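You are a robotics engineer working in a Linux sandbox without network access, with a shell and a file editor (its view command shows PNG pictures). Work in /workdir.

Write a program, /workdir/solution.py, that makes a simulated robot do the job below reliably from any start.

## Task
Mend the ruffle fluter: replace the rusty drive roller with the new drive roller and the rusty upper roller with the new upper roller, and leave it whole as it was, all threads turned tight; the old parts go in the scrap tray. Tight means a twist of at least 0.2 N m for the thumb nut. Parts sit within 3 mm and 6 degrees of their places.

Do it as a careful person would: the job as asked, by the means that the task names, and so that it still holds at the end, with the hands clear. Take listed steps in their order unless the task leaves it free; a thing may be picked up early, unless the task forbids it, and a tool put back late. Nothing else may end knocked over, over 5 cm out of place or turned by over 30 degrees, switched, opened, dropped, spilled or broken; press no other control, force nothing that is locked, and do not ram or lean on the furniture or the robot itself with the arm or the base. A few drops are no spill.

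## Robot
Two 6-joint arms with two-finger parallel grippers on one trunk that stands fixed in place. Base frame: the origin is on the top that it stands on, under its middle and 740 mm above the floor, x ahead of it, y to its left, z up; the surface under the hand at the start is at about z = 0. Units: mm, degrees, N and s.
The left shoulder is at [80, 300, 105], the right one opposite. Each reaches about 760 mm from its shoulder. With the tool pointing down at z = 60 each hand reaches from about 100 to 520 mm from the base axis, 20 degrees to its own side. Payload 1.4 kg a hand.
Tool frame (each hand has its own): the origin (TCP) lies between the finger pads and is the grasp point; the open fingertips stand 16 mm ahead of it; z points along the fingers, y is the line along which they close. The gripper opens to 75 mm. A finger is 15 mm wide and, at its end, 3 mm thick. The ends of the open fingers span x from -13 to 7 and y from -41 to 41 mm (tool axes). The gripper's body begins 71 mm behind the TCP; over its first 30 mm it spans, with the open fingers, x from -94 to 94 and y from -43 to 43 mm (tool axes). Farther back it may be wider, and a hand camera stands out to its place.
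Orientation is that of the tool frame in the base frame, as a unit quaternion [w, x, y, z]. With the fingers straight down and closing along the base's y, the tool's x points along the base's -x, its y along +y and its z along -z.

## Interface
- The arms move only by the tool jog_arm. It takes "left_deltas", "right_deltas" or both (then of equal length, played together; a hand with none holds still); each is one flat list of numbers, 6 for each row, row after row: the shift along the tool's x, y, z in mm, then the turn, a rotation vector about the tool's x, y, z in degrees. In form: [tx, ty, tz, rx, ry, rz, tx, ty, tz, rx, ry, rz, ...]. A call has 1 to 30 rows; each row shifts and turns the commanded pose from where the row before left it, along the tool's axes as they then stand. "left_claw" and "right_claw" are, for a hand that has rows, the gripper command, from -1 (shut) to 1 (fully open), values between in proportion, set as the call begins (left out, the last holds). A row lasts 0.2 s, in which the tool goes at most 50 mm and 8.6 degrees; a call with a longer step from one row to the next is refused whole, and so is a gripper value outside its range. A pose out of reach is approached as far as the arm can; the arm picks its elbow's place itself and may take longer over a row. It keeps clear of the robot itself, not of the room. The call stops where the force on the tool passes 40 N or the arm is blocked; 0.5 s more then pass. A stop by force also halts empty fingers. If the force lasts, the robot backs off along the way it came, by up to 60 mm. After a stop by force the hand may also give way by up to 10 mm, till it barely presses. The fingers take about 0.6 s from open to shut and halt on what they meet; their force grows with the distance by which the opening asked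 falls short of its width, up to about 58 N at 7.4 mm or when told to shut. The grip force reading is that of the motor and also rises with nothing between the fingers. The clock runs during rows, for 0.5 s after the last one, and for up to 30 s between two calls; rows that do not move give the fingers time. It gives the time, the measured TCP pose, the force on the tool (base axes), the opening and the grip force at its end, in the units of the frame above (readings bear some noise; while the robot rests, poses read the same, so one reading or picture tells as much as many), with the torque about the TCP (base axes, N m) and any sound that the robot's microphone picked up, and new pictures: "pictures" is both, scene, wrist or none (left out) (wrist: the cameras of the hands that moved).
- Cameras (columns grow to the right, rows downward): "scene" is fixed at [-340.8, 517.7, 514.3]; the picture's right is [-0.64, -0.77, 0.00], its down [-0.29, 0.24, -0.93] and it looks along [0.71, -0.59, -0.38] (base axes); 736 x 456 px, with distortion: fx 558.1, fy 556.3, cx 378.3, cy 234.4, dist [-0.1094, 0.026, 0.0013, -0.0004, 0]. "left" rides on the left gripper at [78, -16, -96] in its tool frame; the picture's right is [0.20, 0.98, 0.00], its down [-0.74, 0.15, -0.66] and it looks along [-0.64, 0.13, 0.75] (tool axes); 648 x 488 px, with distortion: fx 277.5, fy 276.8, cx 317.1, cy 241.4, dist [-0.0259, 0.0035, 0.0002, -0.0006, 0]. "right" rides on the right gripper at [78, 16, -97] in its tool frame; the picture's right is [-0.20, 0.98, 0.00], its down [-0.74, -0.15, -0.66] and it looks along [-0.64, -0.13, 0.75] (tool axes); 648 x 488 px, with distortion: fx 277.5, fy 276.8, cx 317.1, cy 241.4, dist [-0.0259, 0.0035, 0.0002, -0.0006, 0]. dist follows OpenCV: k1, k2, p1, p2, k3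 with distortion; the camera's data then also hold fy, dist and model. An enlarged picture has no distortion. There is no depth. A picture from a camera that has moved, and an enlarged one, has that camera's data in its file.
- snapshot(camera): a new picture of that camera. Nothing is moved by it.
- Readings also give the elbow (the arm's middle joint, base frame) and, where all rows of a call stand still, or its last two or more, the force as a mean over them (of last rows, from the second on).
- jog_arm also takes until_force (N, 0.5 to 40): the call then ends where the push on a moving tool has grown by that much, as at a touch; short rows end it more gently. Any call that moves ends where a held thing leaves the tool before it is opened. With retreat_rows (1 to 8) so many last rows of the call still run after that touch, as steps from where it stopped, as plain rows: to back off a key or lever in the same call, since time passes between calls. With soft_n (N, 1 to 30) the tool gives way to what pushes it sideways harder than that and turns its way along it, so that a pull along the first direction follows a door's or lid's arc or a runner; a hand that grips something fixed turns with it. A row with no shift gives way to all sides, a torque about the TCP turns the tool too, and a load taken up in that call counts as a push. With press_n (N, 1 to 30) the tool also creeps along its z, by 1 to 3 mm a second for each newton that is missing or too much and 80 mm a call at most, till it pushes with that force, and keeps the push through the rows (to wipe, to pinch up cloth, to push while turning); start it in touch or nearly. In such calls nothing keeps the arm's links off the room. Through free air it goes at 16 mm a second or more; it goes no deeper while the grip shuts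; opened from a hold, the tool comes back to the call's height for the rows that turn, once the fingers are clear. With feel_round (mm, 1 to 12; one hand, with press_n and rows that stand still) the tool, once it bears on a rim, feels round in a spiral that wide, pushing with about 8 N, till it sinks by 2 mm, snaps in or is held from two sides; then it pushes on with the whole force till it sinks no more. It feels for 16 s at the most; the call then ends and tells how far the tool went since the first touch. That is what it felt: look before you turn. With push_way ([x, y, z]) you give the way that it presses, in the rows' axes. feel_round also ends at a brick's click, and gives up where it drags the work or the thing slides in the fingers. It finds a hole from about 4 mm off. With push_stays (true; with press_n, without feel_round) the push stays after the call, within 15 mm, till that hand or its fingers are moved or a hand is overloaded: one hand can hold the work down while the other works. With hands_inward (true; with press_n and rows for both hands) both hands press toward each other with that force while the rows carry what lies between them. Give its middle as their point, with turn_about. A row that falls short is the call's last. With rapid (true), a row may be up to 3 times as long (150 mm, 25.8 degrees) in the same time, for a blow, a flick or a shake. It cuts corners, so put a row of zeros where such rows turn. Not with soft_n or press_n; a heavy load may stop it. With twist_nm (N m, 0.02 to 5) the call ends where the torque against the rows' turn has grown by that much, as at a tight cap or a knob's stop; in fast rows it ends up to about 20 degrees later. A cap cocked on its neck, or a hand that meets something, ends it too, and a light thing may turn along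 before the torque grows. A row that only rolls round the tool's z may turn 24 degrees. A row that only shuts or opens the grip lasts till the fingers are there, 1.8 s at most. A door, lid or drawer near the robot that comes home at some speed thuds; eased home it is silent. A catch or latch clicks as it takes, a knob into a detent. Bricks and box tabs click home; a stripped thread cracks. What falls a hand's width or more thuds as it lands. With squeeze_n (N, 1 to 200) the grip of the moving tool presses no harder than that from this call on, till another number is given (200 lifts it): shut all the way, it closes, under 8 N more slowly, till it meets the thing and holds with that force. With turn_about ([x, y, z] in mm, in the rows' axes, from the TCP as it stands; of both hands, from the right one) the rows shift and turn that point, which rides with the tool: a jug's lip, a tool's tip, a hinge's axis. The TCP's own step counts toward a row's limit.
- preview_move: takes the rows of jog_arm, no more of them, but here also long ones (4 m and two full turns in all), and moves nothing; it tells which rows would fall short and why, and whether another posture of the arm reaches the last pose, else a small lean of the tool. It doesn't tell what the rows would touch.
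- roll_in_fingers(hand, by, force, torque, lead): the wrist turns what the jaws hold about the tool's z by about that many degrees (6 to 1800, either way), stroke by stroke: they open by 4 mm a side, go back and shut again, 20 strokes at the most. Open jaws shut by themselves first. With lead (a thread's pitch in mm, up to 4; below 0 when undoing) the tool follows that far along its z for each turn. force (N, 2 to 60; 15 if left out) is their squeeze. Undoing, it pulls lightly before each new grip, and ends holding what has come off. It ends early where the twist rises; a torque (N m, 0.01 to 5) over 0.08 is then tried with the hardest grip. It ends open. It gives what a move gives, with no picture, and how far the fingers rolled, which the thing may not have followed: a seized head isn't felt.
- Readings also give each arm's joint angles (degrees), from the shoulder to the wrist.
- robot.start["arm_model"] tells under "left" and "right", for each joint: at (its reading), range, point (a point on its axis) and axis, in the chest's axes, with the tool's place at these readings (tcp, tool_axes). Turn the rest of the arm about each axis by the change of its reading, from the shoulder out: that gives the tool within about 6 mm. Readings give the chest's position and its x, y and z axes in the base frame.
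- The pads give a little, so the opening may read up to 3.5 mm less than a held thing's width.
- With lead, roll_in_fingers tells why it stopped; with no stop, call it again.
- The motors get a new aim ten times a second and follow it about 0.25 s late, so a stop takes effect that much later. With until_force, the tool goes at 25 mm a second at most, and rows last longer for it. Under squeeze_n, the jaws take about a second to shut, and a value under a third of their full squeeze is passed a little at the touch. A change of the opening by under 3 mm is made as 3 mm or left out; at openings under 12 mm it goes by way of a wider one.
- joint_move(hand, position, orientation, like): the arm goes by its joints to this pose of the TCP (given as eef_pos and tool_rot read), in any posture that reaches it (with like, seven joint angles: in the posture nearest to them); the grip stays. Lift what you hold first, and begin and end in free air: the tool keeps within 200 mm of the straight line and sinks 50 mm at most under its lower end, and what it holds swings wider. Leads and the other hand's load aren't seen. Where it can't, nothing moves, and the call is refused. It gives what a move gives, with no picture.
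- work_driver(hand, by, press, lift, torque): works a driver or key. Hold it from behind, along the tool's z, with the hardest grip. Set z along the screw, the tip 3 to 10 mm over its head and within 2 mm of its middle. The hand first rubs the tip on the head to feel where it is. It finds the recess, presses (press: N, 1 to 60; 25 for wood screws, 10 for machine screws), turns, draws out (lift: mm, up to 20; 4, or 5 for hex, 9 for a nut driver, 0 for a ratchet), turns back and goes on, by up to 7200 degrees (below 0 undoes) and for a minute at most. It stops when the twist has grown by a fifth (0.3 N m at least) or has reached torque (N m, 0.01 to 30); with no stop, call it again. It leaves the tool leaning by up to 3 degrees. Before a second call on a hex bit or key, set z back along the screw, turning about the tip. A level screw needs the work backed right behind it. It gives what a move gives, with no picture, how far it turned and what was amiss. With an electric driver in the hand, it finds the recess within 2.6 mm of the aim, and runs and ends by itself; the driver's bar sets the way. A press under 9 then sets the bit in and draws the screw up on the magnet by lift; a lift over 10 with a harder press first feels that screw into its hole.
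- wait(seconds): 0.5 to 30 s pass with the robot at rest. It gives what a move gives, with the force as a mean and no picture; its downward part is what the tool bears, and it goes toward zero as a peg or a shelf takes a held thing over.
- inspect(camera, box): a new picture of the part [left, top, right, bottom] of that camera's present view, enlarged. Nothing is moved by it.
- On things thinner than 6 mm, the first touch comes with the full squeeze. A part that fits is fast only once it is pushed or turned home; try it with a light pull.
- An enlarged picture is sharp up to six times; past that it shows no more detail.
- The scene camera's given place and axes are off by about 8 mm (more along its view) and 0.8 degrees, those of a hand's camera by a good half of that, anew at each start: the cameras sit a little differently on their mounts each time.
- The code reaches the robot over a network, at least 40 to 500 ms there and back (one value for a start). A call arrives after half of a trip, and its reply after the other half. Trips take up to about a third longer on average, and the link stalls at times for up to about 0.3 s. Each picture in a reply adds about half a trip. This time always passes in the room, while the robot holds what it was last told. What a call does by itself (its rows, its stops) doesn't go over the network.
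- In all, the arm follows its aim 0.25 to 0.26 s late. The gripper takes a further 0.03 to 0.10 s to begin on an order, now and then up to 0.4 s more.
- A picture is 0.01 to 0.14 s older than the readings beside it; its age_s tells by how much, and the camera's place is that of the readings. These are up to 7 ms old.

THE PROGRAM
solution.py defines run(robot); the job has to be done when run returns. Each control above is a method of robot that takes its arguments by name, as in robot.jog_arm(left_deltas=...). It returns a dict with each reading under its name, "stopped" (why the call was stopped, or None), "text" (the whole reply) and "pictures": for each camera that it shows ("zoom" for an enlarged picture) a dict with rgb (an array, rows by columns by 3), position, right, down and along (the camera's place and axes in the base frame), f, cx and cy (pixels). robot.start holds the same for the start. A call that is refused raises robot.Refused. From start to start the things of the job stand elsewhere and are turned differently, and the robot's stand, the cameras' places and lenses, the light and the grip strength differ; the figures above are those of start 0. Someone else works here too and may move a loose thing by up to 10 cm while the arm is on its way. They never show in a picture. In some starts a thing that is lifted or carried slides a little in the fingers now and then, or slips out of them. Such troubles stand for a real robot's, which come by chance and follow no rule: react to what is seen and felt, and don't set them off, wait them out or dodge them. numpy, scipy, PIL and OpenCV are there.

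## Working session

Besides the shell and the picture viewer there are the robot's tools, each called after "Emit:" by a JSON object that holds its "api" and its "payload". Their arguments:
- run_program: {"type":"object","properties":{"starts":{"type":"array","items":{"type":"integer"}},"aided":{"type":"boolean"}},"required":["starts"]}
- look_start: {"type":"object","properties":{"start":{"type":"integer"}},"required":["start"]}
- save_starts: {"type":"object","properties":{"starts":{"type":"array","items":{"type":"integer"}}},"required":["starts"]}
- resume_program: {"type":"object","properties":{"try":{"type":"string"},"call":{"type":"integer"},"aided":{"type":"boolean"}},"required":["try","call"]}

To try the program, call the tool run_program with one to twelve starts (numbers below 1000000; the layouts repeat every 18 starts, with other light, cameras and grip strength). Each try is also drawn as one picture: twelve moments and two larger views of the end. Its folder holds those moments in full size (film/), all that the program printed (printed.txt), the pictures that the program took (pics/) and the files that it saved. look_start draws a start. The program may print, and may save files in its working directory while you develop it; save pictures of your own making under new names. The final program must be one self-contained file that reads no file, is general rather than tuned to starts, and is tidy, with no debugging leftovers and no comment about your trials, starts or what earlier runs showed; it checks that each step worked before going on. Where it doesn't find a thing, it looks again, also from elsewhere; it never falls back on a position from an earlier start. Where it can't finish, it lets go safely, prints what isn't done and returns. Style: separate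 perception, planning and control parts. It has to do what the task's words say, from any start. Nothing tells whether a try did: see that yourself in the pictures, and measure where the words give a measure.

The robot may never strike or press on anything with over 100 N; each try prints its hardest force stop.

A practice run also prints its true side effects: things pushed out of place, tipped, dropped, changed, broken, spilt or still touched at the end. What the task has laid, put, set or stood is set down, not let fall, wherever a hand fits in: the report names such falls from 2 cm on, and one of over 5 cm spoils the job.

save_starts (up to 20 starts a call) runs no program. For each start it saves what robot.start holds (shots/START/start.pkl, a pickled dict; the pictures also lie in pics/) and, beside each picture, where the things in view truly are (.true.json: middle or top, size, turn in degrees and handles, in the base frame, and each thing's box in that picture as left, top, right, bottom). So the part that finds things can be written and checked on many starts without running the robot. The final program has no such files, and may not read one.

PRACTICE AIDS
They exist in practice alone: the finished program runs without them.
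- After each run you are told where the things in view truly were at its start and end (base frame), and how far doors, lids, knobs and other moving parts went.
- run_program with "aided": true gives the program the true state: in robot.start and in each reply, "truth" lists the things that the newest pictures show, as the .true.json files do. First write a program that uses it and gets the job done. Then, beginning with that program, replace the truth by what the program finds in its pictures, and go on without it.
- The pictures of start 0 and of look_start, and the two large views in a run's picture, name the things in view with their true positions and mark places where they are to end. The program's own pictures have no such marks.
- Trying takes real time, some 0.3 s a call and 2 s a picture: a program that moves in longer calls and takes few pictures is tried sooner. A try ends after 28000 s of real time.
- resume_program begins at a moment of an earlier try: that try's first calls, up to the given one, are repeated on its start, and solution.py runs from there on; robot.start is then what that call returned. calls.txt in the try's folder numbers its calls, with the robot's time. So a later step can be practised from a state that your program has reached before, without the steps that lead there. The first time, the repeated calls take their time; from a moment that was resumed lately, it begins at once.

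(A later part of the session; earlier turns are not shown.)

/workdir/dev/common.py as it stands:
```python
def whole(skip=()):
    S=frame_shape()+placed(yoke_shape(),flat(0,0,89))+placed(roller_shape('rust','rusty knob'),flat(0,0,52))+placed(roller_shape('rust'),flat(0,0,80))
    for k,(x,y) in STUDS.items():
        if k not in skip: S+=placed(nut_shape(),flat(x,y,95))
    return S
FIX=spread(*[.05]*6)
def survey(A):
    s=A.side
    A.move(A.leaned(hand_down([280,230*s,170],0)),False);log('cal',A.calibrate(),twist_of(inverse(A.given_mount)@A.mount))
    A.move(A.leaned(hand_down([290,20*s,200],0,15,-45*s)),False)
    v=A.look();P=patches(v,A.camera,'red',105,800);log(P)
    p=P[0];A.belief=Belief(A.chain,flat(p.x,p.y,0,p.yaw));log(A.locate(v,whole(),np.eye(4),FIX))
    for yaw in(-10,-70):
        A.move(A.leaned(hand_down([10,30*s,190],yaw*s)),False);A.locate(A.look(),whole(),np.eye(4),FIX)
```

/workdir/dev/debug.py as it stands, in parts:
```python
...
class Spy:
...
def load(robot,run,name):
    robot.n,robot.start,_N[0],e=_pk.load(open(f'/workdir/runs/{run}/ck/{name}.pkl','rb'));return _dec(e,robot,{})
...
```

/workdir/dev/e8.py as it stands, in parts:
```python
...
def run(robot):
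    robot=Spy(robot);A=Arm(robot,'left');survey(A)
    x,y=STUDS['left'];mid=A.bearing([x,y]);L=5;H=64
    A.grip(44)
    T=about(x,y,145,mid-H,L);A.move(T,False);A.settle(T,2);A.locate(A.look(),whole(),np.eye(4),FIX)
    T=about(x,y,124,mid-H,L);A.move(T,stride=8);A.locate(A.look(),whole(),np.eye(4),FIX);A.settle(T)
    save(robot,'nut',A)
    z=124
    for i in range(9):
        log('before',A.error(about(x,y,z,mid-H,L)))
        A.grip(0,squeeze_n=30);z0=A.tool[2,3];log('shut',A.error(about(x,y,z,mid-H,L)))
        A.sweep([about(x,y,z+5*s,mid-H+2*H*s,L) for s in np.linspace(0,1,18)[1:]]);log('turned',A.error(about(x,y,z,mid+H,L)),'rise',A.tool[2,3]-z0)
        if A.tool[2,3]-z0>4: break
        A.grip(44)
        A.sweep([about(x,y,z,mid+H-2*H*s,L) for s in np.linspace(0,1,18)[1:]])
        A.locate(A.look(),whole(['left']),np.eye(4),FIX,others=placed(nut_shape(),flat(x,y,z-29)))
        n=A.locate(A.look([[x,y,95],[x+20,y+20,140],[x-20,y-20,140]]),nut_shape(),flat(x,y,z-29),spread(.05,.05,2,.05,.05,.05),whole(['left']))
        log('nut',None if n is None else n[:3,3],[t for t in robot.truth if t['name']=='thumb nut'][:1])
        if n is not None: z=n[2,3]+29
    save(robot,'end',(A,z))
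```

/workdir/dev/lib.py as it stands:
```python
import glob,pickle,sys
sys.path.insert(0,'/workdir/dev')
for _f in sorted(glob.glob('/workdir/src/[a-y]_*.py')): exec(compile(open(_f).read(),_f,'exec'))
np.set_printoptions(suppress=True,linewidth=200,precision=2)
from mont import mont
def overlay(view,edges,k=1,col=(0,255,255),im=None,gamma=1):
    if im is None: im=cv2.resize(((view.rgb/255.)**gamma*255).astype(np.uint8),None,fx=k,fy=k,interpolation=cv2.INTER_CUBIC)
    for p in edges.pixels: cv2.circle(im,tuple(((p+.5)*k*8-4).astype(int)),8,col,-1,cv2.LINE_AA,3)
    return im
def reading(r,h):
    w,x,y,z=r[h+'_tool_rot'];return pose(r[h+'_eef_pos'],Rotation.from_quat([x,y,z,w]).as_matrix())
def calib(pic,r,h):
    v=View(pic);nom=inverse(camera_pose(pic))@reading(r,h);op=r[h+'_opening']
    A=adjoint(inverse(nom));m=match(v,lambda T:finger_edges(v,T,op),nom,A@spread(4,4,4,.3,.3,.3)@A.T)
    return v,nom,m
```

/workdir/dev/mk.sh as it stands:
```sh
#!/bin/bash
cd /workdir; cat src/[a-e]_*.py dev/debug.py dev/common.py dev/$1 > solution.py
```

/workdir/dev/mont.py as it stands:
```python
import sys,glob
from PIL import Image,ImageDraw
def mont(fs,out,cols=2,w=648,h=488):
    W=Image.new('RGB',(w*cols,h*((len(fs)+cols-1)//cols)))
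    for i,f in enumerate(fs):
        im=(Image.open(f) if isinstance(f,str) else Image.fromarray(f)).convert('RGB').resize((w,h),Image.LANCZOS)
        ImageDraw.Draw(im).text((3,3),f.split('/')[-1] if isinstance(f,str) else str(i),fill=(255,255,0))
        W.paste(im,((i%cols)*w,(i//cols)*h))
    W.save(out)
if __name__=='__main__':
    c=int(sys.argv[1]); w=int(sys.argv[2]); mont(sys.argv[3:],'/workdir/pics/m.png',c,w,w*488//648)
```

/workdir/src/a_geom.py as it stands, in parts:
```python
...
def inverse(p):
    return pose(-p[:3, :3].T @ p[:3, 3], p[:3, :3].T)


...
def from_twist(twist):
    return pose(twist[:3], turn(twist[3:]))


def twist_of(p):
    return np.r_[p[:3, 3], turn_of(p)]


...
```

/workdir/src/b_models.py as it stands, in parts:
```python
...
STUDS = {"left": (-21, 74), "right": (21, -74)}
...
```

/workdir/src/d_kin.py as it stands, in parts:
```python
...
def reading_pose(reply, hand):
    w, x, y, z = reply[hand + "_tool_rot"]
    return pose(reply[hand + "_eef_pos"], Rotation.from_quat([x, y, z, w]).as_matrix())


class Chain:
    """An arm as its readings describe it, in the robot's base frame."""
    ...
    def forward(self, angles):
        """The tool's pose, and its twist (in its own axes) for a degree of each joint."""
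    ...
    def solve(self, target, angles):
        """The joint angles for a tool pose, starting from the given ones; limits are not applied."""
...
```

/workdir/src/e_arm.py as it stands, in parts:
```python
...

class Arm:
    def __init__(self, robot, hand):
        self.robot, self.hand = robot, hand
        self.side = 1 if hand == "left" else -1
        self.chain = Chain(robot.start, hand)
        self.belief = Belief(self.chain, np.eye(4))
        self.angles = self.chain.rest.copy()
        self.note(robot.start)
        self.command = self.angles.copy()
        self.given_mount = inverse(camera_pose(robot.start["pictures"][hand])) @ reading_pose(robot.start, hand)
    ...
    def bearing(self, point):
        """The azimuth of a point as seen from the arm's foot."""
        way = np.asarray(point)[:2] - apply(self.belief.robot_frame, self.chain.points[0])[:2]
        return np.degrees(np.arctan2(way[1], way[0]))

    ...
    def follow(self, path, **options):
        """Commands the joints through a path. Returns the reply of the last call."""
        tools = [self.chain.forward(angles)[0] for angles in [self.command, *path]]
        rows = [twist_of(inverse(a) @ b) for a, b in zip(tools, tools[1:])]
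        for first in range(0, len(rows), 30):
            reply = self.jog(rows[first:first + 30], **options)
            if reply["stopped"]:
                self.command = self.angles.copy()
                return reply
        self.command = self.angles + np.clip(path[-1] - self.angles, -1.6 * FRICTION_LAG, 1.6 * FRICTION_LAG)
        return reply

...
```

Emit:
{"api": "run_program", "payload": {"starts": [6], "aided": true}}

```text
start 6: the program crashed; ended at 48 s after 29 calls; force stops 0; side effects: none; picture: runs/010_start6/film.png
truly, at the start (base frame, mm): new drive roller middle [290.0, 249.0, 35.0], turned -167.0 degrees; new upper roller middle [366.0, 277.0, 35.0], turned -167.0 degrees; fluter yoke middle [310.0, 0.0, 101.0], turned -90.0 degrees; thumb nut middle [289.0, 74.0, 112.0], turned -90.0 degrees; thumb nut middle [331.0, -74.0, 112.0], turned -90.0 degrees; rusty drive roller middle [310.0, -10.0, 52.0], turned 179.0 degrees; rusty upper roller middle [310.0, 0.0, 80.0], turned -177.0 degrees; scrap tray top [310.0, -290.0, 4.0], turned -90.0 degrees; roller cradle middle [326.0, 268.0, 19.0], turned -77.0 degrees; scrap tray middle [310.0, -290.0, 15.0], turned -90.0 degrees; leaflet middle [559.0, 47.0, 133.0], turned -95.0 degrees; fabric remnant middle [345.0, 610.0, 15.0], turned -88.0 degrees; fabric remnant middle [345.0, -610.0, 15.0], turned -93.0 degrees; fabric remnant middle [625.0, 610.0, 15.0], turned -91.0 degrees; fabric remnant middle [625.0, -610.0, 15.0], turned -87.0 degrees
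truly, at the end (base frame, mm): new drive roller middle [290.0, 249.0, 35.0], turned -167.0 degrees; new upper roller middle [366.0, 277.0, 35.0], turned -167.0 degrees; fluter yoke middle [310.0, 0.0, 101.0], turned -90.0 degrees; thumb nut middle [289.0, 74.0, 113.0], turned 164.0 degrees; thumb nut middle [331.0, -74.0, 112.0], turned -90.0 degrees; rusty drive roller middle [310.0, -10.0, 52.0], turned 179.0 degrees; rusty upper roller middle [310.0, 0.0, 80.0], turned -177.0 degrees; scrap tray top [310.0, -290.0, 4.0], turned -90.0 degrees; scrap tray middle [310.0, -290.0, 15.0], turned -90.0 degrees; roller cradle middle [326.0, 268.0, 19.0], turned -77.0 degrees; leaflet middle [559.0, 47.0, 133.0], turned -95.0 degrees; fabric remnant middle [345.0, -610.0, 15.0], turned -93.0 degrees; fabric remnant middle [625.0, -610.0, 15.0], turned -87.0 degrees
Traceback (most recent call last):
  File "solution.py", line 812, in run
    A.sweep([about(x,y,z,mid+H-2*H*s,L) for s in np.linspace(0,1,18)[1:]])
    ~~~~~~~^^^^^^^^^^^^^^^^^^^^^^^^^^^^^^^^^^^^^^^^^^^^^^^^^^^^^^^^^^^^^^^
  File "solution.py", line 686, in sweep
    return self._drag(path[1:], **options)
           ~~~~~~~~~~^^^^^^^^^^^^^^^^^^^^^
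  File "solution.py", line 679, in _drag
    return self.follow(commands, **options)
           ~~~~~~~~~~~^^^^^^^^^^^^^^^^^^^^^
  File "solution.py", line 663, in follow
    reply = self.jog(rows[first:first + 30], **options)
  File "solution.py", line 656, in jog
    return self.note(self.robot.jog_arm(**options))
                     ~~~~~~~~~~~~~~~~~~^^^^^^^^^^^
  File "solution.py", line 730, in call
    o=f(**kw);s.n+=1;_rec(s.n,name,kw,o)
Refused: row 1 steps farther than a row can; nothing moved
```

```bash
cd /workdir; tail -n 32 runs/010_start6/log.txt | cut -c1-260
```

```text
  #5 t9.4 jog_arm {'left_deltas': (2, [-27.0, 18.5, 14.1, -1.5, 4.6, 11.9])} -> p[321.8, 30.5, 188.3] F[-1.2, 1.7, -1.6] M[-0.03, -0.03, 0.1] op75.0 g0.0  
  fit3 score 0.83 n594 f278 d[-0.3  1.9  1.  -0.1  0.2  0.2] sd[0.1 0.1 0.2 0.1 0.1 0.1] 0.6s
  #7 t13.4 jog_arm {'left_deltas': (10, [-4.0, 4.8, 0.8, -0.1, -2.0, 60.4])} -> p[324.0, 30.9, 187.7] F[-3.6, 5.7, -3.7] M[-0.04, 0.07, 0.01] op75.0 g0.1  
  fit4 score 0.76 n605 f278 d[-2.1  0.2  0.5 -0.2  0.4 -0.3] sd[0.1 0.2 0.2 0.1 0.1 0.1] 0.5s
  #9 t15.5 jog_arm {'left_claw': 0.17333333333333334, 'left_deltas': (1, [0.0, 0.0, 0.0, 0.0, 0.0, 0.0])} -> p[324.0, 30.7, 187.8] F[-2.2, 2.4, -2.5] M[0.0, 0.05, 0.01] op44.1 g0.0  
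  #10 t17.7 jog_arm {'left_deltas': (7, [49.4, -35.4, 24.1, 11.5, 3.5, 37.0])} -> p[291.1, 73.5, 151.2] F[4.7, -4.9, 3.4] M[0.12, 0.04, 0.08] op44.1 g0.1  
  #11 t18.7 jog_arm {'left_deltas': (1, [0.7, 1.4, -2.3, -0.5, -0.1, -0.2])} -> p[291.0, 74.1, 152.3] F[1.0, -1.0, -0.3] M[0.02, -0.04, 0.04] op44.1 g0.1  
  #12 t19.7 jog_arm {'left_deltas': (1, [0.6, 1.8, -1.3, -0.4, 0.1, -0.1])} -> p[292.3, 74.2, 153.0] F[0.2, -1.7, -0.9] M[0.03, 0.01, 0.04] op44.1 g0.0  
  fit5 score 0.72 n621 f278 d[-3.8 -0.5  0.4 -0.2  0.4 -0.1] sd[0.1 0.1 0.3 0.1 0.1 0.1] 0.5s
  #14 t22.1 jog_arm {'left_deltas': (3, [2.1, -4.6, 23.4, 0.8, -0.1, -0.5])} -> p[288.4, 74.5, 132.3] F[5.8, -4.7, 3.6] M[0.06, 0.09, 0.02] op44.1 g0.0  
  fit6 score 0.72 n584 f278 d[-0.3 -0.6 -0.3 -0.   0.1 -0. ] sd[0.1 0.1 0.2 0.1 0.1 0.1] 0.5s
  #16 t23.9 jog_arm {'left_deltas': (1, [-0.8, 2.1, -0.6, -0.2, -0.0, -0.1])} -> p[289.1, 75.6, 131.9] F[-3.0, 3.4, -3.0] M[-0.01, -0.06, 0.04] op44.1 g0.1  
  #17 t24.9 jog_arm {'left_deltas': (1, [-0.6, 1.7, -0.1, -0.3, 0.0, -0.1])} -> p[289.2, 75.0, 132.5] F[-1.9, 2.3, -2.5] M[0.01, 0.03, -0.03] op44.1 g0.0  
  #18 t25.9 jog_arm {'left_deltas': (1, [-0.3, 1.3, 0.5, -0.1, 0.0, 0.1])} -> p[289.3, 74.2, 133.5] F[-2.8, 2.3, -2.1] M[0.0, 0.01, -0.02] op44.1 g0.0  
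  #19 t26.9 jog_arm {'left_deltas': (1, [0.0, 0.7, 1.3, 0.2, 0.0, 0.1])} -> p[289.8, 73.8, 133.5] F[-3.9, 5.4, -2.5] M[0.01, 0.03, -0.01] op44.1 g0.0  
CHECKPOINT nut call 19
before (array([ 0.28,  0.08, -1.57]), np.float64(0.3267803037844199))
  #20 t28.6 jog_arm {'squeeze_n': 30, 'left_claw': -1.0, 'left_deltas': (1, [0.0, 0.0, 0.0, 0.0, 0.0, 0.0])} -> p[290.3, 72.9, 133.7] F[-2.2, 1.0, -0.1] M[-0.08, -0.06, -0.02] op24.9 g27.5  
shut (array([-0.27,  0.9 , -2.02]), np.float64(0.5236553576396906))
  #21 t32.8 jog_arm {'left_deltas': (17, [14.4, -0.6, -8.2, -10.8, 1.8, -128.2])} -> p[291.0, 76.9, 135.5] F[5.5, -5.2, 2.3] M[0.04, 0.06, -0.11] op24.9 g27.2  
turned (array([-2.64, -1.53, -2.41]), np.float64(0.9219040903182428)) rise 0.3894455333879421
  #22 t34.5 jog_arm {'left_claw': 0.17333333333333334, 'left_deltas': (1, [0.0, 0.0, 0.0, 0.0, 0.0, 0.0])} -> p[290.7, 76.3, 135.0] F[0.0, -1.3, -0.1] M[-0.02, 0.01, -0.03] op43.8 g0.1  
  #23 t38.7 jog_arm {'left_deltas': (17, [3.9, -10.1, 6.5, 12.4, 0.8, 127.9])} -> p[290.2, 75.8, 130.8] F[-0.1, 1.5, -1.9] M[-0.06, -0.09, 0.06] op43.8 g0.1  
  fit7 score 0.72 n526 f278 d[-1.   0.1 -0.1  0.   0.1 -0.2] sd[0.1 0.2 0.2 0.1 0.1 0.1] 0.4s
  fit8 score 0.82 n62 f1345 d[ 0.  -0.   0.3 -0.   0.  -0. ] sd[0.1 0.2 0.3 0.1 0.1 0.1] 0.1s
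nut [-21.    74.    95.27] [{'name': 'thumb nut', 'centre': [289.0, 74.0, 112.0], 'size': [26.0, 26.0, 34.0], 'yaw': 37.0, 'tilt': 0, 'foot_top_z': [95.0, 129.0]}]
before (array([-0.58, -2.52,  2.1 ]), np.float64(1.1142140004690464))
  #26 t41.9 jog_arm {'squeeze_n': 30, 'left_claw': -1.0, 'left_deltas': (1, [0.0, 0.0, 0.0, 0.0, 0.0, 0.0])} -> p[290.3, 75.6, 130.9] F[3.8, -2.3, 0.2] M[0.04, 0.08, 0.02] op24.9 g27.5  
shut (array([-1.01, -1.93,  1.51]), np.float64(0.9874119643608413))
  #27 t46.1 jog_arm {'left_deltas': (17, [10.6, 7.9, -9.0, -12.3, 1.2, -128.2])} -> p[287.8, 76.1, 132.7] F[5.0, -5.6, 0.9] M[-0.25, -0.23, -0.03] op24.9 g28.0  
turned (array([-0.2 , -0.61,  0.79]), np.float64(0.850261786706998)) rise 0.7183699961171044
  #28 t47.7 jog_arm {'left_claw': 0.17333333333333334, 'left_deltas': (1, [0.0, 0.0, 0.0, 0.0, 0.0, 0.0])} -> p[287.5, 75.6, 132.2] F[1.1, -0.6, 0.9] M[0.01, 0.02, 0.0] op44.1 g0.1  
```

```bash
cd /workdir && python3 - <<'E'
s=open('src/e_arm.py').read()
s=s.replace('''        tools = [self.chain.forward(angles)[0] for angles in [self.command, *path]]
        rows = [twist_of(inverse(a) @ b) for a, b in zip(tools, tools[1:])]
''','''        tools = [self.chain.forward(angles)[0] for angles in [self.command, *path]]
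        rows = [row for a, b in zip(tools, tools[1:]) for row in rows_between(a, b)]
''')
s=s.replace('''class Arm:
''','''def rows_between(start, end):
    """The fewest rows for jog_arm that lead from one pose to another."""
    twist = twist_of(inverse(start) @ end)
    count = int(max(np.linalg.norm(twist[:3]) / 49, np.linalg.norm(twist[3:]) / 8.5)) + 1
    poses = [from_twist(twist * step / count) for step in range(count + 1)]
    return [twist_of(inverse(a) @ b) for a, b in zip(poses, poses[1:])]


class Arm:
''')
open('src/e_arm.py','w').write(s)
e=open('dev/e8.py').read()
a=e.index('    robot=Spy');b=e.index('    z=124')
e=e[:a]+"    robot=Spy(robot);A=load(robot,'010_start6','nut');x,y=STUDS['left'];mid=A.bearing([x,y]);L=5;H=64\n"+e[b:]
e=e.replace('range(9)','range(30)')
open('dev/e8.py','w').write(e)
E
dev/mk.sh e8.py
```

```text
(no output)
```

Emit:
{"api": "resume_program", "payload": {"try": "010_start6", "call": 19, "aided": true}}

```text
start 6: the program ran to its end; ended at 284 s after 116 calls; force stops 0; side effects: fluter nut1 is still touched; picture: runs/011_start6/film.png
truly, at the start (base frame, mm): new drive roller middle [290.0, 249.0, 35.0], turned -167.0 degrees; new upper roller middle [366.0, 277.0, 35.0], turned -167.0 degrees; fluter yoke middle [310.0, 0.0, 101.0], turned -90.0 degrees; thumb nut middle [289.0, 74.0, 112.0], turned -90.0 degrees; thumb nut middle [331.0, -74.0, 112.0], turned -90.0 degrees; rusty drive roller middle [310.0, -10.0, 52.0], turned 179.0 degrees; rusty upper roller middle [310.0, 0.0, 80.0], turned -177.0 degrees; scrap tray top [310.0, -290.0, 4.0], turned -90.0 degrees; roller cradle middle [326.0, 268.0, 19.0], turned -77.0 degrees; scrap tray middle [310.0, -290.0, 15.0],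 turned -90.0 degrees; leaflet middle [559.0, 47.0, 133.0], turned -95.0 degrees; fabric remnant middle [345.0, 610.0, 15.0], turned -88.0 degrees; fabric remnant middle [345.0, -610.0, 15.0], turned -93.0 degrees; fabric remnant middle [625.0, 610.0, 15.0], turned -91.0 degrees; fabric remnant middle [625.0, -610.0, 15.0], turned -87.0 degrees
truly, at the end (base frame, mm): new drive roller middle [290.0, 249.0, 35.0], turned -167.0 degrees; new upper roller middle [366.0, 277.0, 35.0], turned -167.0 degrees; fluter yoke middle [310.0, 0.0, 101.0], turned -90.0 degrees; thumb nut middle [289.0, 74.0, 122.0], turned 91.0 degrees; thumb nut middle [331.0, -74.0, 112.0], turned -90.0 degrees; rusty drive roller middle [310.0, -10.0, 52.0], turned 179.0 degrees; rusty upper roller middle [310.0, 0.0, 80.0], turned -177.0 degrees; scrap tray top [310.0, -290.0, 4.0], turned -90.0 degrees; scrap tray middle [310.0, -290.0, 15.0], turned -90.0 degrees; roller cradle middle [326.0, 268.0, 19.0], turned -77.0 degrees; leaflet middle [559.0, 47.0, 133.0], turned -95.0 degrees; fabric remnant middle [345.0, -610.0, 15.0], turned -93.0 degrees; fabric remnant middle [625.0, -610.0, 15.0], turned -87.0 degrees
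```

```bash
cd /workdir; ls runs; grep -E "^(before|shut|turned|nut|CHECK)" runs/011*/log.txt | cut -c1-170
```

```text
002_start1
003_start3
004_start11
005_start11
006_start11
007_start11
008_start1
008_start5
009_start6
010_start6
011_start6
before (array([ 0.27,  0.09, -1.57]), np.float64(1.1997000246085752))
shut (array([-0.04,  0.97, -1.75]), np.float64(1.2481545095571356))
turned (array([-1.41, -1.2 , -2.42]), np.float64(0.8065350248949132)) rise 0.6698715644405695
nut [-21.    74.    95.18] [{'name': 'thumb nut', 'centre': [289.0, 74.0, 112.0], 'size': [26.0, 26.0, 34.0], 'yaw': 37.0, 'tilt': 0, 'foot_top_z': [95.0, 129.0]}]
before (array([-1.78, -2.06,  2.67]), np.float64(0.8705278759260614))
shut (array([-1.16, -2.51,  2.67]), np.float64(0.5077412140860946))
turned (array([0.4 , 0.11, 1.41]), np.float64(1.019302325775665)) rise 1.2529932563335535
nut [-21.    74.    95.46] [{'name': 'thumb nut', 'centre': [289.0, 74.0, 113.0], 'size': [26.0, 26.0, 34.0], 'yaw': 164.0, 'tilt': 0, 'foot_top_z': [96.0, 130.0]}]
before (array([ 0.42, -2.03, -0.3 ]), np.float64(0.6893774333582273))
shut (array([-1.03, -1.53, -0.93]), np.float64(0.5971962625217669))
turned (array([-0.91, -0.75, -1.49]), np.float64(0.537201286894671)) rise 0.5642810857486324
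nut [-21.    74.    96.01] [{'name': 'thumb nut', 'centre': [289.0, 74.0, 113.0], 'size': [26.0, 26.0, 34.0], 'yaw': -69.0, 'tilt': 0, 'foot_top_z': [96.0, 130.0]}]
before (array([ 2.41, -3.06, -0.47]), np.float64(0.6039323289844758))
shut (array([-0.04, -1.05, -0.86]), np.float64(0.3473291172341063))
turned (array([-0.65, -0.74, -1.83]), np.float64(1.0745011770609196)) rise 0.9679078153461376
nut [-21.    74.    96.27] [{'name': 'thumb nut', 'centre': [289.0, 74.0, 113.0], 'size': [26.0, 26.0, 34.0], 'yaw': 59.0, 'tilt': 0, 'foot_top_z': [96.0, 130.0]}]
before (array([ 2.42, -2.26, -2.11]), np.float64(0.38653057598198204))
shut (array([-0.11, -0.97, -2.56]), np.float64(0.513978200230556))
turned (array([-0.43, -1.41, -3.47]), np.float64(1.3083338876680388)) rise 0.9170524737002381
nut [-21.    74.    96.94] [{'name': 'thumb nut', 'centre': [289.0, 74.0, 114.0], 'size': [26.0, 26.0, 34.0], 'yaw': -173.0, 'tilt': 0, 'foot_top_z': [97.0, 131.0]}]
before (array([ 3.54, -3.25, -1.93]), np.float64(0.44242954083590436))
shut (array([-0.37, -1.45, -3.  ]), np.float64(0.6435708960147192))
turned (array([-0.31, -0.54, -3.24]), np.float64(0.7013681767347757)) rise 0.23281638571390317
nut [-21.    74.    96.91] [{'name': 'thumb nut', 'centre': [289.0, 74.0, 114.0], 'size': [26.0, 26.0, 34.0], 'yaw': -46.0, 'tilt': 0, 'foot_top_z': [97.0, 131.0]}]
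before (array([ 4.98, -3.03, -1.63]), np.float64(0.6875288578197176))
shut (array([ 0.18, -0.96, -2.46]), np.float64(0.864494973485103))
turned (array([ 0.35, -0.59, -2.9 ]), np.float64(1.4950996106665135)) rise 0.43207578058874674
nut [-21.    74.    97.23] [{'name': 'thumb nut', 'centre': [289.0, 74.0, 114.0], 'size': [26.0, 26.0, 34.0], 'yaw': 82.0, 'tilt': 0, 'foot_top_z': [97.0, 131.0]}]
before (array([ 3.66, -1.77, -4.36]), np.float64(0.2778172107612967))
shut (array([ 0.52, -0.17, -4.72]), np.float64(0.9696588428028425))
turned (array([-0.64, -0.65, -5.61]), np.float64(1.2847468057534985)) rise 0.8859581429083789
nut [-21.    74.    97.54] [{'name': 'thumb nut', 'centre': [289.0, 74.0, 115.0], 'size': [26.0, 26.0, 34.0], 'yaw': -151.0, 'tilt': 0, 'foot_top_z': [98.0, 132.0]}]
before (array([ 3.83, -1.  , -4.37]), np.float64(0.38953965328178913))
shut (array([ 0.47,  0.89, -5.22]), np.float64(0.8848804625548446))
turned (array([-1.79, -1.28, -6.1 ]), np.float64(1.7287840675035122)) rise 0.8814014857745747
nut [-21.    74.    98.01] [{'name': 'thumb nut', 'centre': [289.0, 74.0, 115.0], 'size': [26.0, 26.0, 34.0], 'yaw': -24.0, 'tilt': 0, 'foot_top_z': [98.0, 132.0]}]
before (array([ 5.4 ,  0.61, -4.62]), np.float64(1.037468603565484))
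shut (array([ 1.54,  2.59, -4.65]), np.float64(0.9877478811974729))
turned (array([-2.62, -1.62, -5.04]), np.float64(2.120566698443634)) rise 0.3904469981297325
nut [-21.    74.    98.42] [{'name': 'thumb nut', 'centre': [289.0, 74.0, 116.0], 'size': [26.0, 26.0, 34.0], 'yaw': 101.0, 'tilt': 0, 'foot_top_z': [99.0, 133.0]}]
before (array([ 8.86, -0.98, -1.53]), np.float64(1.7100846797991311))
shut (array([ 2.02,  3.7 , -1.97]), np.float64(1.549158796598855))
turned (array([-4.  , -1.87, -2.05]), np.float64(1.4805027143725622)) rise 0.08231826094501571
nut [-21.    74.    98.62] [{'name': 'thumb nut', 'centre': [289.0, 74.0, 116.0], 'size': [26.0, 26.0, 34.0], 'yaw': -145.0, 'tilt': 0, 'foot_top_z': [99.0, 133.0]}]
before (array([ 8.81, -1.97, -2.46]), np.float64(1.4959006795869434))
shut (array([ 1.78,  2.05, -3.38]), np.float64(0.8710940539795563))
turned (array([-2.48, -1.69, -3.62]), np.float64(1.756944703075458)) rise 0.2375097021542274
nut [-21.    74.    99.05] [{'name': 'thumb nut', 'centre': [289.0, 74.0, 116.0], 'size': [26.0, 26.0, 34.0], 'yaw': -35.0, 'tilt': 0, 'foot_top_z': [99.0, 133.0]}]
before (array([ 9.28, -0.18, -1.87]), np.float64(1.902800188317509))
shut (array([ 2.3 ,  3.77, -2.06]), np.float64(1.1992657111268297))
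turned (array([-4.09, -2.09, -2.52]), np.float64(1.8436194080330568)) rise 0.46171029437024913
nut [-21.   74.   99.3] [{'name': 'thumb nut', 'centre': [289.0, 74.0, 116.0], 'size': [26.0, 26.0, 34.0], 'yaw': 66.0, 'tilt': 0, 'foot_top_z': [99.0, 133.0]}]
before (array([ 8.82, -2.37, -3.89]), np.float64(1.125986594861334))
shut (array([ 2.17,  2.47, -4.32]), np.float64(1.1265459815663401))
turned (array([-3.41, -1.73, -4.9 ]), np.float64(1.7078996853696133)) rise 0.5850337908200913
nut [-21.   74.   99.6] [{'name': 'thumb nut', 'centre': [289.0, 74.0, 117.0], 'size': [26.0, 26.0, 34.0], 'yaw': 144.0, 'tilt': 0, 'foot_top_z': [100.0, 134.0]}]
before (array([ 9.82,  0.89, -2.93]), np.float64(1.8674953649813362))
shut (array([ 3.19,  5.99, -2.67]), np.float64(2.102928667269177))
turned (array([-6.8 , -2.94, -3.22]), np.float64(2.3807547628304517)) rise 0.5468657056263169
nut [-21.    74.    99.69] [{'name': 'thumb nut', 'centre': [289.0, 74.0, 117.0], 'size': [26.0, 26.0, 34.0], 'yaw': -90.0, 'tilt': 0, 'foot_top_z': [100.0, 134.0]}]
before (array([ 19.07, -30.65,  -8.44]), np.float64(7.323209182963393))
shut (array([24.16, -1.23, -4.79]), np.float64(4.487992014708863))
turned (array([ 6.39, 27.25, -8.52]), np.float64(7.3985199935943875)) rise 3.7279944704045818
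nut [-21.    74.    99.69] [{'name': 'thumb nut', 'centre': [289.0, 74.0, 117.0], 'size': [26.0, 26.0, 34.0], 'yaw': -53.0, 'tilt': 0, 'foot_top_z': [100.0, 134.0]}]
before (array([37.46, -2.96, -7.97]), np.float64(7.153691319339444))
shut (array([18.48,  0.95, -5.35]), np.float64(2.9564272317792977))
turned (array([-19.32,   5.06,  -8.18]), np.float64(5.6224566063810535)) rise 2.837100154086528
nut [-21.    74.   100.22] [{'name': 'thumb nut', 'centre': [289.0, 74.0, 117.0], 'size': [26.0, 26.0, 34.0], 'yaw': 69.0, 'tilt': 0, 'foot_top_z': [100.0, 134.0]}]
before (array([-9.32, -5.44, -1.54]), np.float64(2.3352274001106066))
shut (array([-3.64, -8.76, -1.32]), np.float64(1.5563455279680636))
turned (array([ 5.47,  1.01, -1.99]), np.float64(1.6010099257528079)) rise 0.6702553980012453
nut [-21.    74.   100.59] [{'name': 'thumb nut', 'centre': [289.0, 74.0, 118.0], 'size': [26.0, 26.0, 34.0], 'yaw': -165.0, 'tilt': 0, 'foot_top_z': [101.0, 135.0]}]
before (array([-3.42, -1.43, -1.05]), np.float64(1.1604602193275073))
shut (array([-1.17, -2.19, -1.89]), np.float64(0.5021840340956992))
turned (array([ 0.33, -0.38, -5.42]), np.float64(0.8016716092987083)) rise 3.533394278029192
nut [-20.99  74.   101.02] [{'name': 'thumb nut', 'centre': [289.0, 74.0, 118.0], 'size': [26.0, 26.0, 34.0], 'yaw': -36.0, 'tilt': 0, 'foot_top_z': [101.0, 135.0]}]
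before (array([-0.6 , -0.41, -1.64]), np.float64(0.7898567329455597))
shut (array([ 0.25, -1.08, -1.1 ]), np.float64(0.5835761029671583))
turned (array([-0.84, -0.67, -5.39]), np.float64(1.0106993862154945)) rise 4.289851443145949
CHECKPOINT end call 135
```

```bash
cd /workdir && grep -E "^  #" runs/011*/log.txt | sed -e "s/'left_deltas'://; s/jog_arm//; s/'left_claw': 0.17333333333333334/open/" | cut -c1-200 | sed -n '1,12p;48,80p'; python3 - <<'E'
import pickle,glob,collections
c=collections.Counter()
for f in sorted(glob.glob('/workdir/runs/011_start6/rec/*.pkl')):
    n,kw,o=pickle.load(open(f,'rb'))
    if n=='jog_arm':
        for l in o['text'].split('\n'):
            if not l.startswith(('left_','right_','chest','time_s')): c[l]+=1
print(c); print(o.keys()); print(o['text'])
E
```

```text
  #20 t28.6  {'squeeze_n': 30, 'left_claw': -1.0,  (1, [0.0, 0.0, 0.0, 0.0, 0.0, 0.0])} -> p[290.3, 73.1, 133.7] F[-1.4, 2.1, 0.3] M[-0.07, -0.11, 0.0] op24.9 g27.5  
  #21 t32.8  { (17, [14.7, -0.5, -8.5, -10.8, 1.8, -127.2])} -> p[289.8, 76.6, 135.5] F[4.0, -1.4, 0.5] M[-0.31, 0.04, -0.09] op24.9 g27.5  
  #22 t34.9  {open,  (1, [0.0, 0.0, 0.0, 0.0, 0.0, 0.0])} -> p[290.6, 76.3, 135.1] F[0.1, -0.1, -0.1] M[0.02, 0.03, 0.02] op43.8 g0.0  
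  #23 t39.1  { (17, [3.5, -9.8, 7.3, 12.3, 0.8, 128.3])} -> p[291.1, 75.1, 130.3] F[4.2, -3.1, 2.2] M[-0.03, -0.05, 0.06] op43.8 g0.0  
  #26 t42.3  {'squeeze_n': 30, 'left_claw': -1.0,  (1, [0.0, 0.0, 0.0, 0.0, 0.0, 0.0])} -> p[290.2, 76.1, 130.2] F[3.2, -1.7, -0.7] M[0.04, -0.03, 0.06] op24.9 g28.1  
  #27 t46.5  { (17, [9.5, 7.3, -9.5, -12.3, 1.1, -128.3])} -> p[287.0, 75.4, 132.3] F[5.0, -4.3, 0.4] M[-0.4, 0.07, -0.12] op24.9 g27.8  
  #28 t48.1  {open,  (1, [0.0, 0.0, 0.0, 0.0, 0.0, 0.0])} -> p[287.0, 75.8, 132.0] F[0.3, -1.2, -0.2] M[0.04, 0.03, 0.01] op44.1 g0.0  
  #29 t52.5  { (18, [3.5, -8.6, 5.2, 12.6, 0.7, 128.4])} -> p[288.8, 75.3, 133.5] F[2.4, -1.9, 0.3] M[0.0, -0.06, 0.08] op44.1 g0.0  
  #32 t55.5  {'squeeze_n': 30, 'left_claw': -1.0,  (1, [0.0, 0.0, 0.0, 0.0, 0.0, 0.0])} -> p[290.2, 75.1, 133.6] F[4.3, -3.2, 2.3] M[-0.02, 0.02, 0.06] op24.9 g26.7  
  #33 t59.7  { (17, [10.5, 8.5, -9.1, -12.4, 1.2, -128.2])} -> p[288.3, 76.1, 135.3] F[7.2, -5.5, 0.1] M[0.08, 0.21, -0.13] op24.9 g27.2  
  #34 t61.8  {open,  (1, [0.0, 0.0, 0.0, 0.0, 0.0, 0.0])} -> p[288.2, 75.3, 134.8] F[-0.4, -0.5, 0.1] M[0.04, 0.0, 0.03] op43.8 g0.1  
  #35 t66.1  { (18, [4.3, -8.2, 7.5, 12.0, 1.1, 128.5])} -> p[287.2, 76.8, 134.1] F[0.7, -0.2, 0.2] M[-0.02, -0.07, 0.05] op43.8 g0.2  
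  #89 t183.4  { (17, [5.4, -9.9, 6.8, 12.4, 1.4, 128.4])} -> p[280.2, 73.2, 138.8] F[6.1, -4.4, 4.0] M[0.05, 0.03, 0.09] op44.1 g0.8  
  #92 t186.6  {'squeeze_n': 30, 'left_claw': -1.0,  (1, [0.0, 0.0, 0.0, 0.0, 0.0, 0.0])} -> p[286.7, 69.7, 138.6] F[4.1, 0.2, 0.5] M[-0.01, -0.03, 0.03] op24.9 g26.4  
  #93 t190.8  { (17, [10.7, 9.3, -9.5, -12.7, 1.4, -128.1])} -> p[291.5, 77.6, 140.1] F[4.4, 0.9, -0.3] M[-0.38, -0.19, -0.09] op24.9 g26.4  
  #94 t192.0  {open,  (1, [0.0, 0.0, 0.0, 0.0, 0.0, 0.0])} -> p[281.5, 75.5, 144.9] F[3.4, -1.1, 1.1] M[0.0, -0.14, -0.08] op43.8 g0.0  
  #95 t196.2  { (17, [5.7, -10.6, 6.1, 12.7, 1.2, 128.5])} -> p[280.7, 75.1, 141.1] F[5.8, -3.0, 2.3] M[0.09, -0.02, 0.07] op44.1 g0.4  
  #98 t199.4  {'squeeze_n': 30, 'left_claw': -1.0,  (1, [0.0, 0.0, 0.0, 0.0, 0.0, 0.0])} -> p[286.8, 71.0, 140.7] F[4.2, -1.0, -0.1] M[-0.02, 0.01, -0.01] op24.9 g29.0  
  #99 t203.6  { (17, [9.9, 9.6, -7.9, -12.3, 0.9, -128.1])} -> p[290.6, 76.9, 142.6] F[7.2, -4.1, 0.9] M[0.12, -0.12, -0.05] op24.9 g28.5  
  #100 t204.8  {open,  (1, [0.0, 0.0, 0.0, 0.0, 0.0, 0.0])} -> p[278.3, 75.2, 144.5] F[3.3, -1.6, 0.4] M[-0.01, -0.14, -0.05] op43.8 g0.1  
  #101 t209.0  { (17, [6.1, -9.9, 6.9, 12.2, 1.1, 128.6])} -> p[279.6, 72.6, 140.5] F[7.2, -3.7, 3.0] M[0.06, 0.05, 0.05] op43.8 g1.2  
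  #104 t212.2  {'squeeze_n': 30, 'left_claw': -1.0,  (1, [0.0, 0.0, 0.0, 0.0, 0.0, 0.0])} -> p[285.7, 67.5, 140.0] F[6.3, -2.2, 0.0] M[0.02, -0.01, 0.01] op24.0 g29.0  
  #105 t216.6  { (18, [11.8, 10.0, -8.6, -12.8, 1.4, -128.7])} -> p[294.0, 78.4, 141.3] F[4.5, 3.4, 0.4] M[-0.38, -0.13, -0.11] op24.0 g28.6  
  #106 t217.7  {open,  (1, [0.0, 0.0, 0.0, 0.0, 0.0, 0.0])} -> p[279.5, 74.0, 145.2] F[2.9, -1.9, 0.7] M[-0.03, -0.13, -0.06] op44.1 g0.1  
  #107 t221.9  { (17, [9.3, -10.7, 5.8, 12.6, 1.8, 128.7])} -> p[269.7, 102.3, 145.7] F[2.8, 7.4, -0.9] M[-0.06, -0.02, 0.14] op44.1 g0.2  
  #110 t225.6  {'squeeze_n': 30, 'left_claw': -1.0,  (1, [0.0, 0.0, 0.0, 0.0, 0.0, 0.0])} -> p[264.8, 73.3, 142.2] F[-1.4, 2.9, -2.7] M[0.0, -0.02, 0.05] op0.0 g46.2  
  #111 t230.0  { (18, [-5.8, 31.5, -6.4, -16.9, -3.1, -126.3])} -> p[281.4, 47.3, 147.0] F[5.5, -4.8, 1.9] M[0.01, 0.03, -0.09] op0.0 g45.8  
  #112 t231.6  {open,  (1, [0.0, 0.0, 0.0, 0.0, 0.0, 0.0])} -> p[283.4, 39.3, 148.9] F[-0.4, -0.4, -0.2] M[-0.15, -0.09, 0.01] op43.5 g0.1  
  #113 t236.0  { (18, [-4.8, 15.8, 9.0, 5.6, -1.4, 127.6])} -> p[255.3, 77.2, 146.1] F[-4.0, -2.0, 6.9] M[-0.12, -0.1, 0.04] op43.2 g0.1  
  #116 t239.9  {'squeeze_n': 30, 'left_claw': -1.0,  (1, [0.0, 0.0, 0.0, 0.0, 0.0, 0.0])} -> p[275.1, 75.2, 142.6] F[-0.2, -2.1, 3.1] M[0.01, 0.08, 0.04] op0.0 g14.1  
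  #117 t244.4  { (18, [20.7, 35.7, -12.6, -18.5, 2.8, -128.2])} -> p[309.4, 72.9, 145.7] F[1.3, -1.1, 0.6] M[-0.05, -0.05, -0.08] op0.0 g13.3  
  #118 t245.5  {open,  (1, [0.0, 0.0, 0.0, 0.0, 0.0, 0.0])} -> p[310.7, 74.0, 145.8] F[2.4, -2.7, 1.5] M[-0.02, -0.03, -0.04] op44.1 g0.1  
  #119 t249.9  { (18, [17.4, 1.1, 4.0, 9.8, 3.9, 128.0])} -> p[299.2, 78.6, 139.2] F[1.6, -1.0, 1.3] M[0.0, -0.13, 0.07] op44.1 g0.0  
  #122 t253.1  {'squeeze_n': 30, 'left_claw': -1.0,  (1, [0.0, 0.0, 0.0, 0.0, 0.0, 0.0])} -> p[293.2, 82.2, 139.4] F[2.8, -1.8, 1.1] M[0.07, 0.23, 0.05] op24.9 g27.4  
  #123 t257.3  { (17, [3.8, 4.6, -8.5, -11.4, -0.3, -128.2])} -> p[282.3, 74.3, 141.5] F[3.6, -4.8, -0.4] M[-0.32, 0.02, -0.09] op24.9 g27.7  
  #124 t258.9  {open,  (1, [0.0, 0.0, 0.0, 0.0, 0.0, 0.0])} -> p[281.9, 73.7, 141.0] F[1.0, -0.8, 0.4] M[0.0, 0.01, 0.01] op44.1 g0.1  
  #125 t263.1  { (17, [2.1, -9.2, 7.6, 12.2, 0.4, 128.3])} -> p[293.4, 74.8, 139.5] F[2.9, -2.9, 1.6] M[-0.01, -0.06, 0.05] op44.1 g0.1  
  #128 t266.4  {'squeeze_n': 30, 'left_claw': -1.0,  (1, [0.0, 0.0, 0.0, 0.0, 0.0, 0.0])} -> p[290.8, 75.9, 139.9] F[3.3, -2.1, -0.2] M[0.09, 0.13, 0.05] op24.9 g27.1  
  #129 t270.8  { (18, [9.0, 7.6, -8.4, -12.1, 0.8, -128.4])} -> p[287.3, 75.9, 145.0] F[3.8, -3.0, 0.7] M[-0.04, 0.03, -0.03] op24.9 g27.5  
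  #130 t272.4  {open,  (1, [0.0, 0.0, 0.0, 0.0, 0.0, 0.0])} -> p[287.0, 75.3, 144.8] F[-0.6, 1.0, 0.7] M[0.0, 0.0, 0.01] op43.8 g0.1  
  #131 t276.6  { (17, [4.3, -9.3, 7.0, 12.2, 0.8, 128.4])} -> p[290.7, 73.2, 140.4] F[5.7, -4.6, 2.0] M[0.07, -0.04, 0.08] op43.8 g0.1  
  #134 t279.7  {'squeeze_n': 30, 'left_claw': -1.0,  (1, [0.0, 0.0, 0.0, 0.0, 0.0, 0.0])} -> p[289.3, 74.6, 139.9] F[1.1, 0.2, -0.4] M[-0.01, 0.0, 0.04] op24.9 g25.5  
  #135 t284.1  { (18, [10.0, 8.3, -9.3, -12.2, 1.1, -128.4])} -> p[288.3, 76.1, 145.2] F[2.4, -1.3, 0.3] M[-0.1, -0.02, -0.08] op24.9 g25.9  
Counter({"left joints allow a turn about the tool's z of: [50.0, -190.0]": 39, "left joints allow a turn about the tool's z of: [180.0, -60.0]": 34, "left joints allow a turn about the tool's z of: [190.0, -60.0]": 5})
dict_keys(['stopped', 'text', 'time_s', 'left_eef_pos', 'left_tool_rot', 'left_contact_force', 'left_ft_torque', 'left_opening', 'left_gripper_force', 'left_joint angles', 'left_elbow', 'right_eef_pos', 'right_tool_rot', 'right_contact_force', 'right_ft_torque', 'right_opening', 'right_gripper_force', 'right_joint angles', 'right_elbow', "left joints allow a turn about the tool's z of", 'chest position', 'chest axes', 'truth', 'pictures'])
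time_s: 284.1
left_eef_pos: [288.3, 76.1, 145.2]
left_tool_rot: [0.03, -0.153, 0.988, 0.004]
left_contact_force: [2.4, -1.3, 0.3]
left_ft_torque: [-0.1, -0.02, -0.08]
left_opening: 24.9
left_gripper_force: 25.9
left_joint angles: [39.3, 14.0, 0.0, 83.7, 80.4, 92.9, 56.8]
left_elbow: [124.9, 246.9, 361.2]
right_eef_pos: [398.8, -294.2, 120.8]
right_tool_rot: [-0.01, 0.002, 1.0, 0.007]
right_contact_force: [0.3, 0.6, -0.5]
right_ft_torque: [-0.02, 0.01, 0.0]
right_opening: 75.0
right_gripper_force: 0.1
right_joint angles: [0.5, 26.1, 0.0, 73.6, 81.5, 89.2, 0.7]
right_elbow: [195.9, -299.0, 342.0]
left joints allow a turn about the tool's z of: [180.0, -60.0]
chest position: [0.1, 0.0, 104.7]
chest axes: [[1.0, 0.0, 0.0], [0.0, 1.0, 0.0], [0.0, 0.0, 1.0]]
```

```bash
cd /workdir && cat >> dev/lib.py <<'E'
def recs(run):
    return {int(f[-8:-4]):pickle.load(open(f,'rb')) for f in sorted(glob.glob(f'/workdir/runs/{run}/rec/*.pkl'))}
def pic_of(o):
    p=dict(next(iter(o['pictures'].values())));p['rgb']=cv2.imdecode(p['rgb'],1);return p
E
cat > dev/t5.py <<'E'
from lib import *
R={k:v for k,v in recs('010_start6').items() if k<=19};R.update(recs('011_start6'))
st=pickle.load(open('/workdir/runs/010_start6/ck/nut.pkl','rb'))[1]
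C=Chain(st,'left');cmd=reading_pose(st,'left');q=C.rest.copy();qc=q.copy()
for k,(n,kw,o) in R.items():
    if n!='jog_arm':continue
    rows=np.reshape(kw['left_deltas'],(-1,6));prev=qc
    for r in rows:
        prev=qc;cmd=cmd@from_twist(r);qc=C.solve(cmd,qc)
    q0=q;q=C.solve(reading_pose(o,'left'),q)
    if k<20 or o['left_opening']>40 and k<70 or k>118: print(k,len(rows),'last',(qc-prev).round(1),'res',(qc-q).round(2),o['left_opening'])
E
cd dev; python3 t5.py
```

```text
1 8 last [ 1.8 -3.1  2.2  0.7  0.1  1.8] res [ 0.45 -0.93  0.31  0.84  0.73  0.66] 75.0
3 11 last [ 2.8  1.4 -2.2 -0.4  0.   2.8] res [ 0.16  0.49 -0.46 -0.65  0.55  0.6 ] 75.0
5 2 last [-2.1  4.3 -4.9  2.2 -0.9 -7.7] res [-0.2   0.86 -0.8   0.67 -0.28 -0.34] 75.0
7 10 last [ 0.6  0.  -0.  -0.   0.1 -5.4] res [ 0.23  0.63 -0.63 -0.22  0.55 -0.26] 75.0
9 1 last [ 0.  0. -0.  0.  0.  0.] res [ 0.21  0.58 -0.54 -0.27  0.55 -0.28] 44.1
10 7 last [ 0.  -1.3  2.9 -0.1 -0.7 -5.4] res [ 0.09 -0.86  0.49 -0.49 -0.43 -0.28] 44.1
11 1 last [-0.2 -0.2 -0.3 -0.   0.2  0.1] res [-0.01 -0.76  0.13 -0.48 -0.22 -0.28] 44.1
12 1 last [-0.1  0.1 -0.4  0.   0.2  0. ] res [-0.02 -0.56 -0.21 -0.26 -0.08 -0.25] 44.1
14 3 last [ 0.1 -0.1  1.7 -1.5 -0.1  0.2] res [-0.08 -0.55  0.39 -0.6  -0.18  0.36] 44.1
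16 1 last [-0.   0.4 -0.6  0.1  0.1  0. ] res [ 0.16 -0.27 -0.22 -0.6  -0.02  0.43] 44.1
17 1 last [ 0.   0.2 -0.3 -0.1  0.2  0.1] res [ 0.08 -0.05 -0.37 -0.72  0.03  0.31] 44.1
18 1 last [-0.   0.2 -0.2 -0.1  0.  -0.1] res [-0.06  0.24 -0.39 -0.8  -0.02  0.09] 44.1
19 1 last [-0.1  0.3 -0.  -0.1 -0.  -0.2] res [-0.09  0.47 -0.36 -0.79 -0.05 -0.09] 44.1
22 1 last [-0.  0.  0. -0.  0. -0.] res [ 0.03 -1.03  0.28  1.1  -0.07  0.84] 43.8
23 17 last [ 0.4 -0.6  0.7  0.4 -0.4 -7.2] res [ 0.3  -0.73  0.51  0.53 -0.3  -0.34] 43.8
28 1 last [-0.  0.  0. -0.  0. -0.] res [-0.12 -1.58 -0.06  1.    0.15  1.  ] 44.1
29 18 last [ 0.4 -0.6  0.7  0.4 -0.4 -7.2] res [ 0.17 -0.73  0.52  0.51 -0.28 -0.49] 44.1
34 1 last [-0.  0.  0. -0.  0. -0.] res [-0.13 -1.58  0.04  1.32 -0.02  0.61] 43.8
35 18 last [ 0.4 -0.6  0.7  0.4 -0.4 -7.2] res [ 0.13 -0.71  0.53  0.33 -0.56 -0.42] 43.8
40 1 last [-0.  0.  0. -0.  0. -0.] res [-0.38 -1.78  0.4   1.41 -0.48  0.76] 44.1
41 17 last [ 0.4 -0.6  0.7  0.4 -0.4 -7.2] res [ 0.14 -0.9   0.86  0.35 -0.36 -0.41] 44.1
46 1 last [-0.  0.  0. -0.  0. -0.] res [-0.36 -1.28 -0.07  0.57 -0.51  0.09] 43.8
47 17 last [ 0.4 -0.6  0.7  0.4 -0.4 -7.2] res [-0.01 -0.6   0.38  0.49 -0.4  -0.44] 43.8
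52 1 last [-0.  0.  0. -0.  0. -0.] res [-0.23 -1.81  0.42  1.5  -0.29  0.82] 43.8
53 18 last [ 0.4 -0.6  0.7  0.4 -0.4 -7.2] res [-0.16 -0.62  0.32  0.54 -0.46 -0.9 ] 43.8
58 1 last [-0.  0.  0. -0.  0. -0.] res [-0.42 -0.9   0.49  0.63 -0.85 -0.05] 43.8
59 17 last [ 0.3 -0.6  0.7  0.4 -0.3 -7.2] res [-0.17 -0.78  0.83  0.28 -0.43 -0.71] 43.8
64 1 last [-0.  0.  0. -0.  0. -0.] res [-0.41 -1.03  0.35  1.01 -1.01 -0.12] 43.8
65 17 last [ 0.4 -0.6  0.7  0.4 -0.3 -7.2] res [-0.19 -0.83  0.9   0.27 -0.5  -0.73] 43.8
119 18 last [ 0.3 -0.6  0.8  0.4 -0.3 -7.2] res [-0.47 -1.04  1.27 -0.29 -0.44 -1.42] 44.1
122 1 last [ 0.  0.  0. -0. -0.  0.] res [-0.56 -0.55  0.71 -1.34  0.1  -1.15] 24.9
123 17 last [-0.4 -0.6  0.6  0.4  0.4  7.2] res [-1.17 -1.56  0.37 -1.17  1.13 -0.5 ] 24.9
124 1 last [-0.  0. -0. -0.  0. -0.] res [-1.23 -1.59  0.27 -1.03  1.3  -0.33] 44.1
125 17 last [ 0.3 -0.6  0.7  0.4 -0.3 -7.2] res [-0.59 -1.08  1.33 -0.27 -0.55 -1.62] 44.1
128 1 last [ 0.  0.  0. -0. -0.  0.] res [-0.67 -0.95  1.27 -0.83 -0.26 -1.42] 24.9
129 18 last [-0.4 -0.6  0.6  0.4  0.4  7.2] res [-0.91 -0.67  0.39 -0.25  0.08 -0.35] 24.9
130 1 last [-0.  0. -0. -0.  0. -0.] res [-1.03 -0.72  0.4  -0.22  0.08 -0.33] 43.8
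131 17 last [ 0.3 -0.6  0.7  0.4 -0.3 -7.2] res [-0.66 -0.96  1.38 -0.23 -0.37 -1.68] 43.8
134 1 last [ 0.  0.  0. -0. -0.  0.] res [-0.69 -0.71  0.95 -0.27 -0.4  -1.64] 24.9
135 18 last [-0.4 -0.6  0.6  0.4  0.4  7.2] res [-1.   -0.79  0.45 -0.12 -0.5  -0.84] 24.9
```

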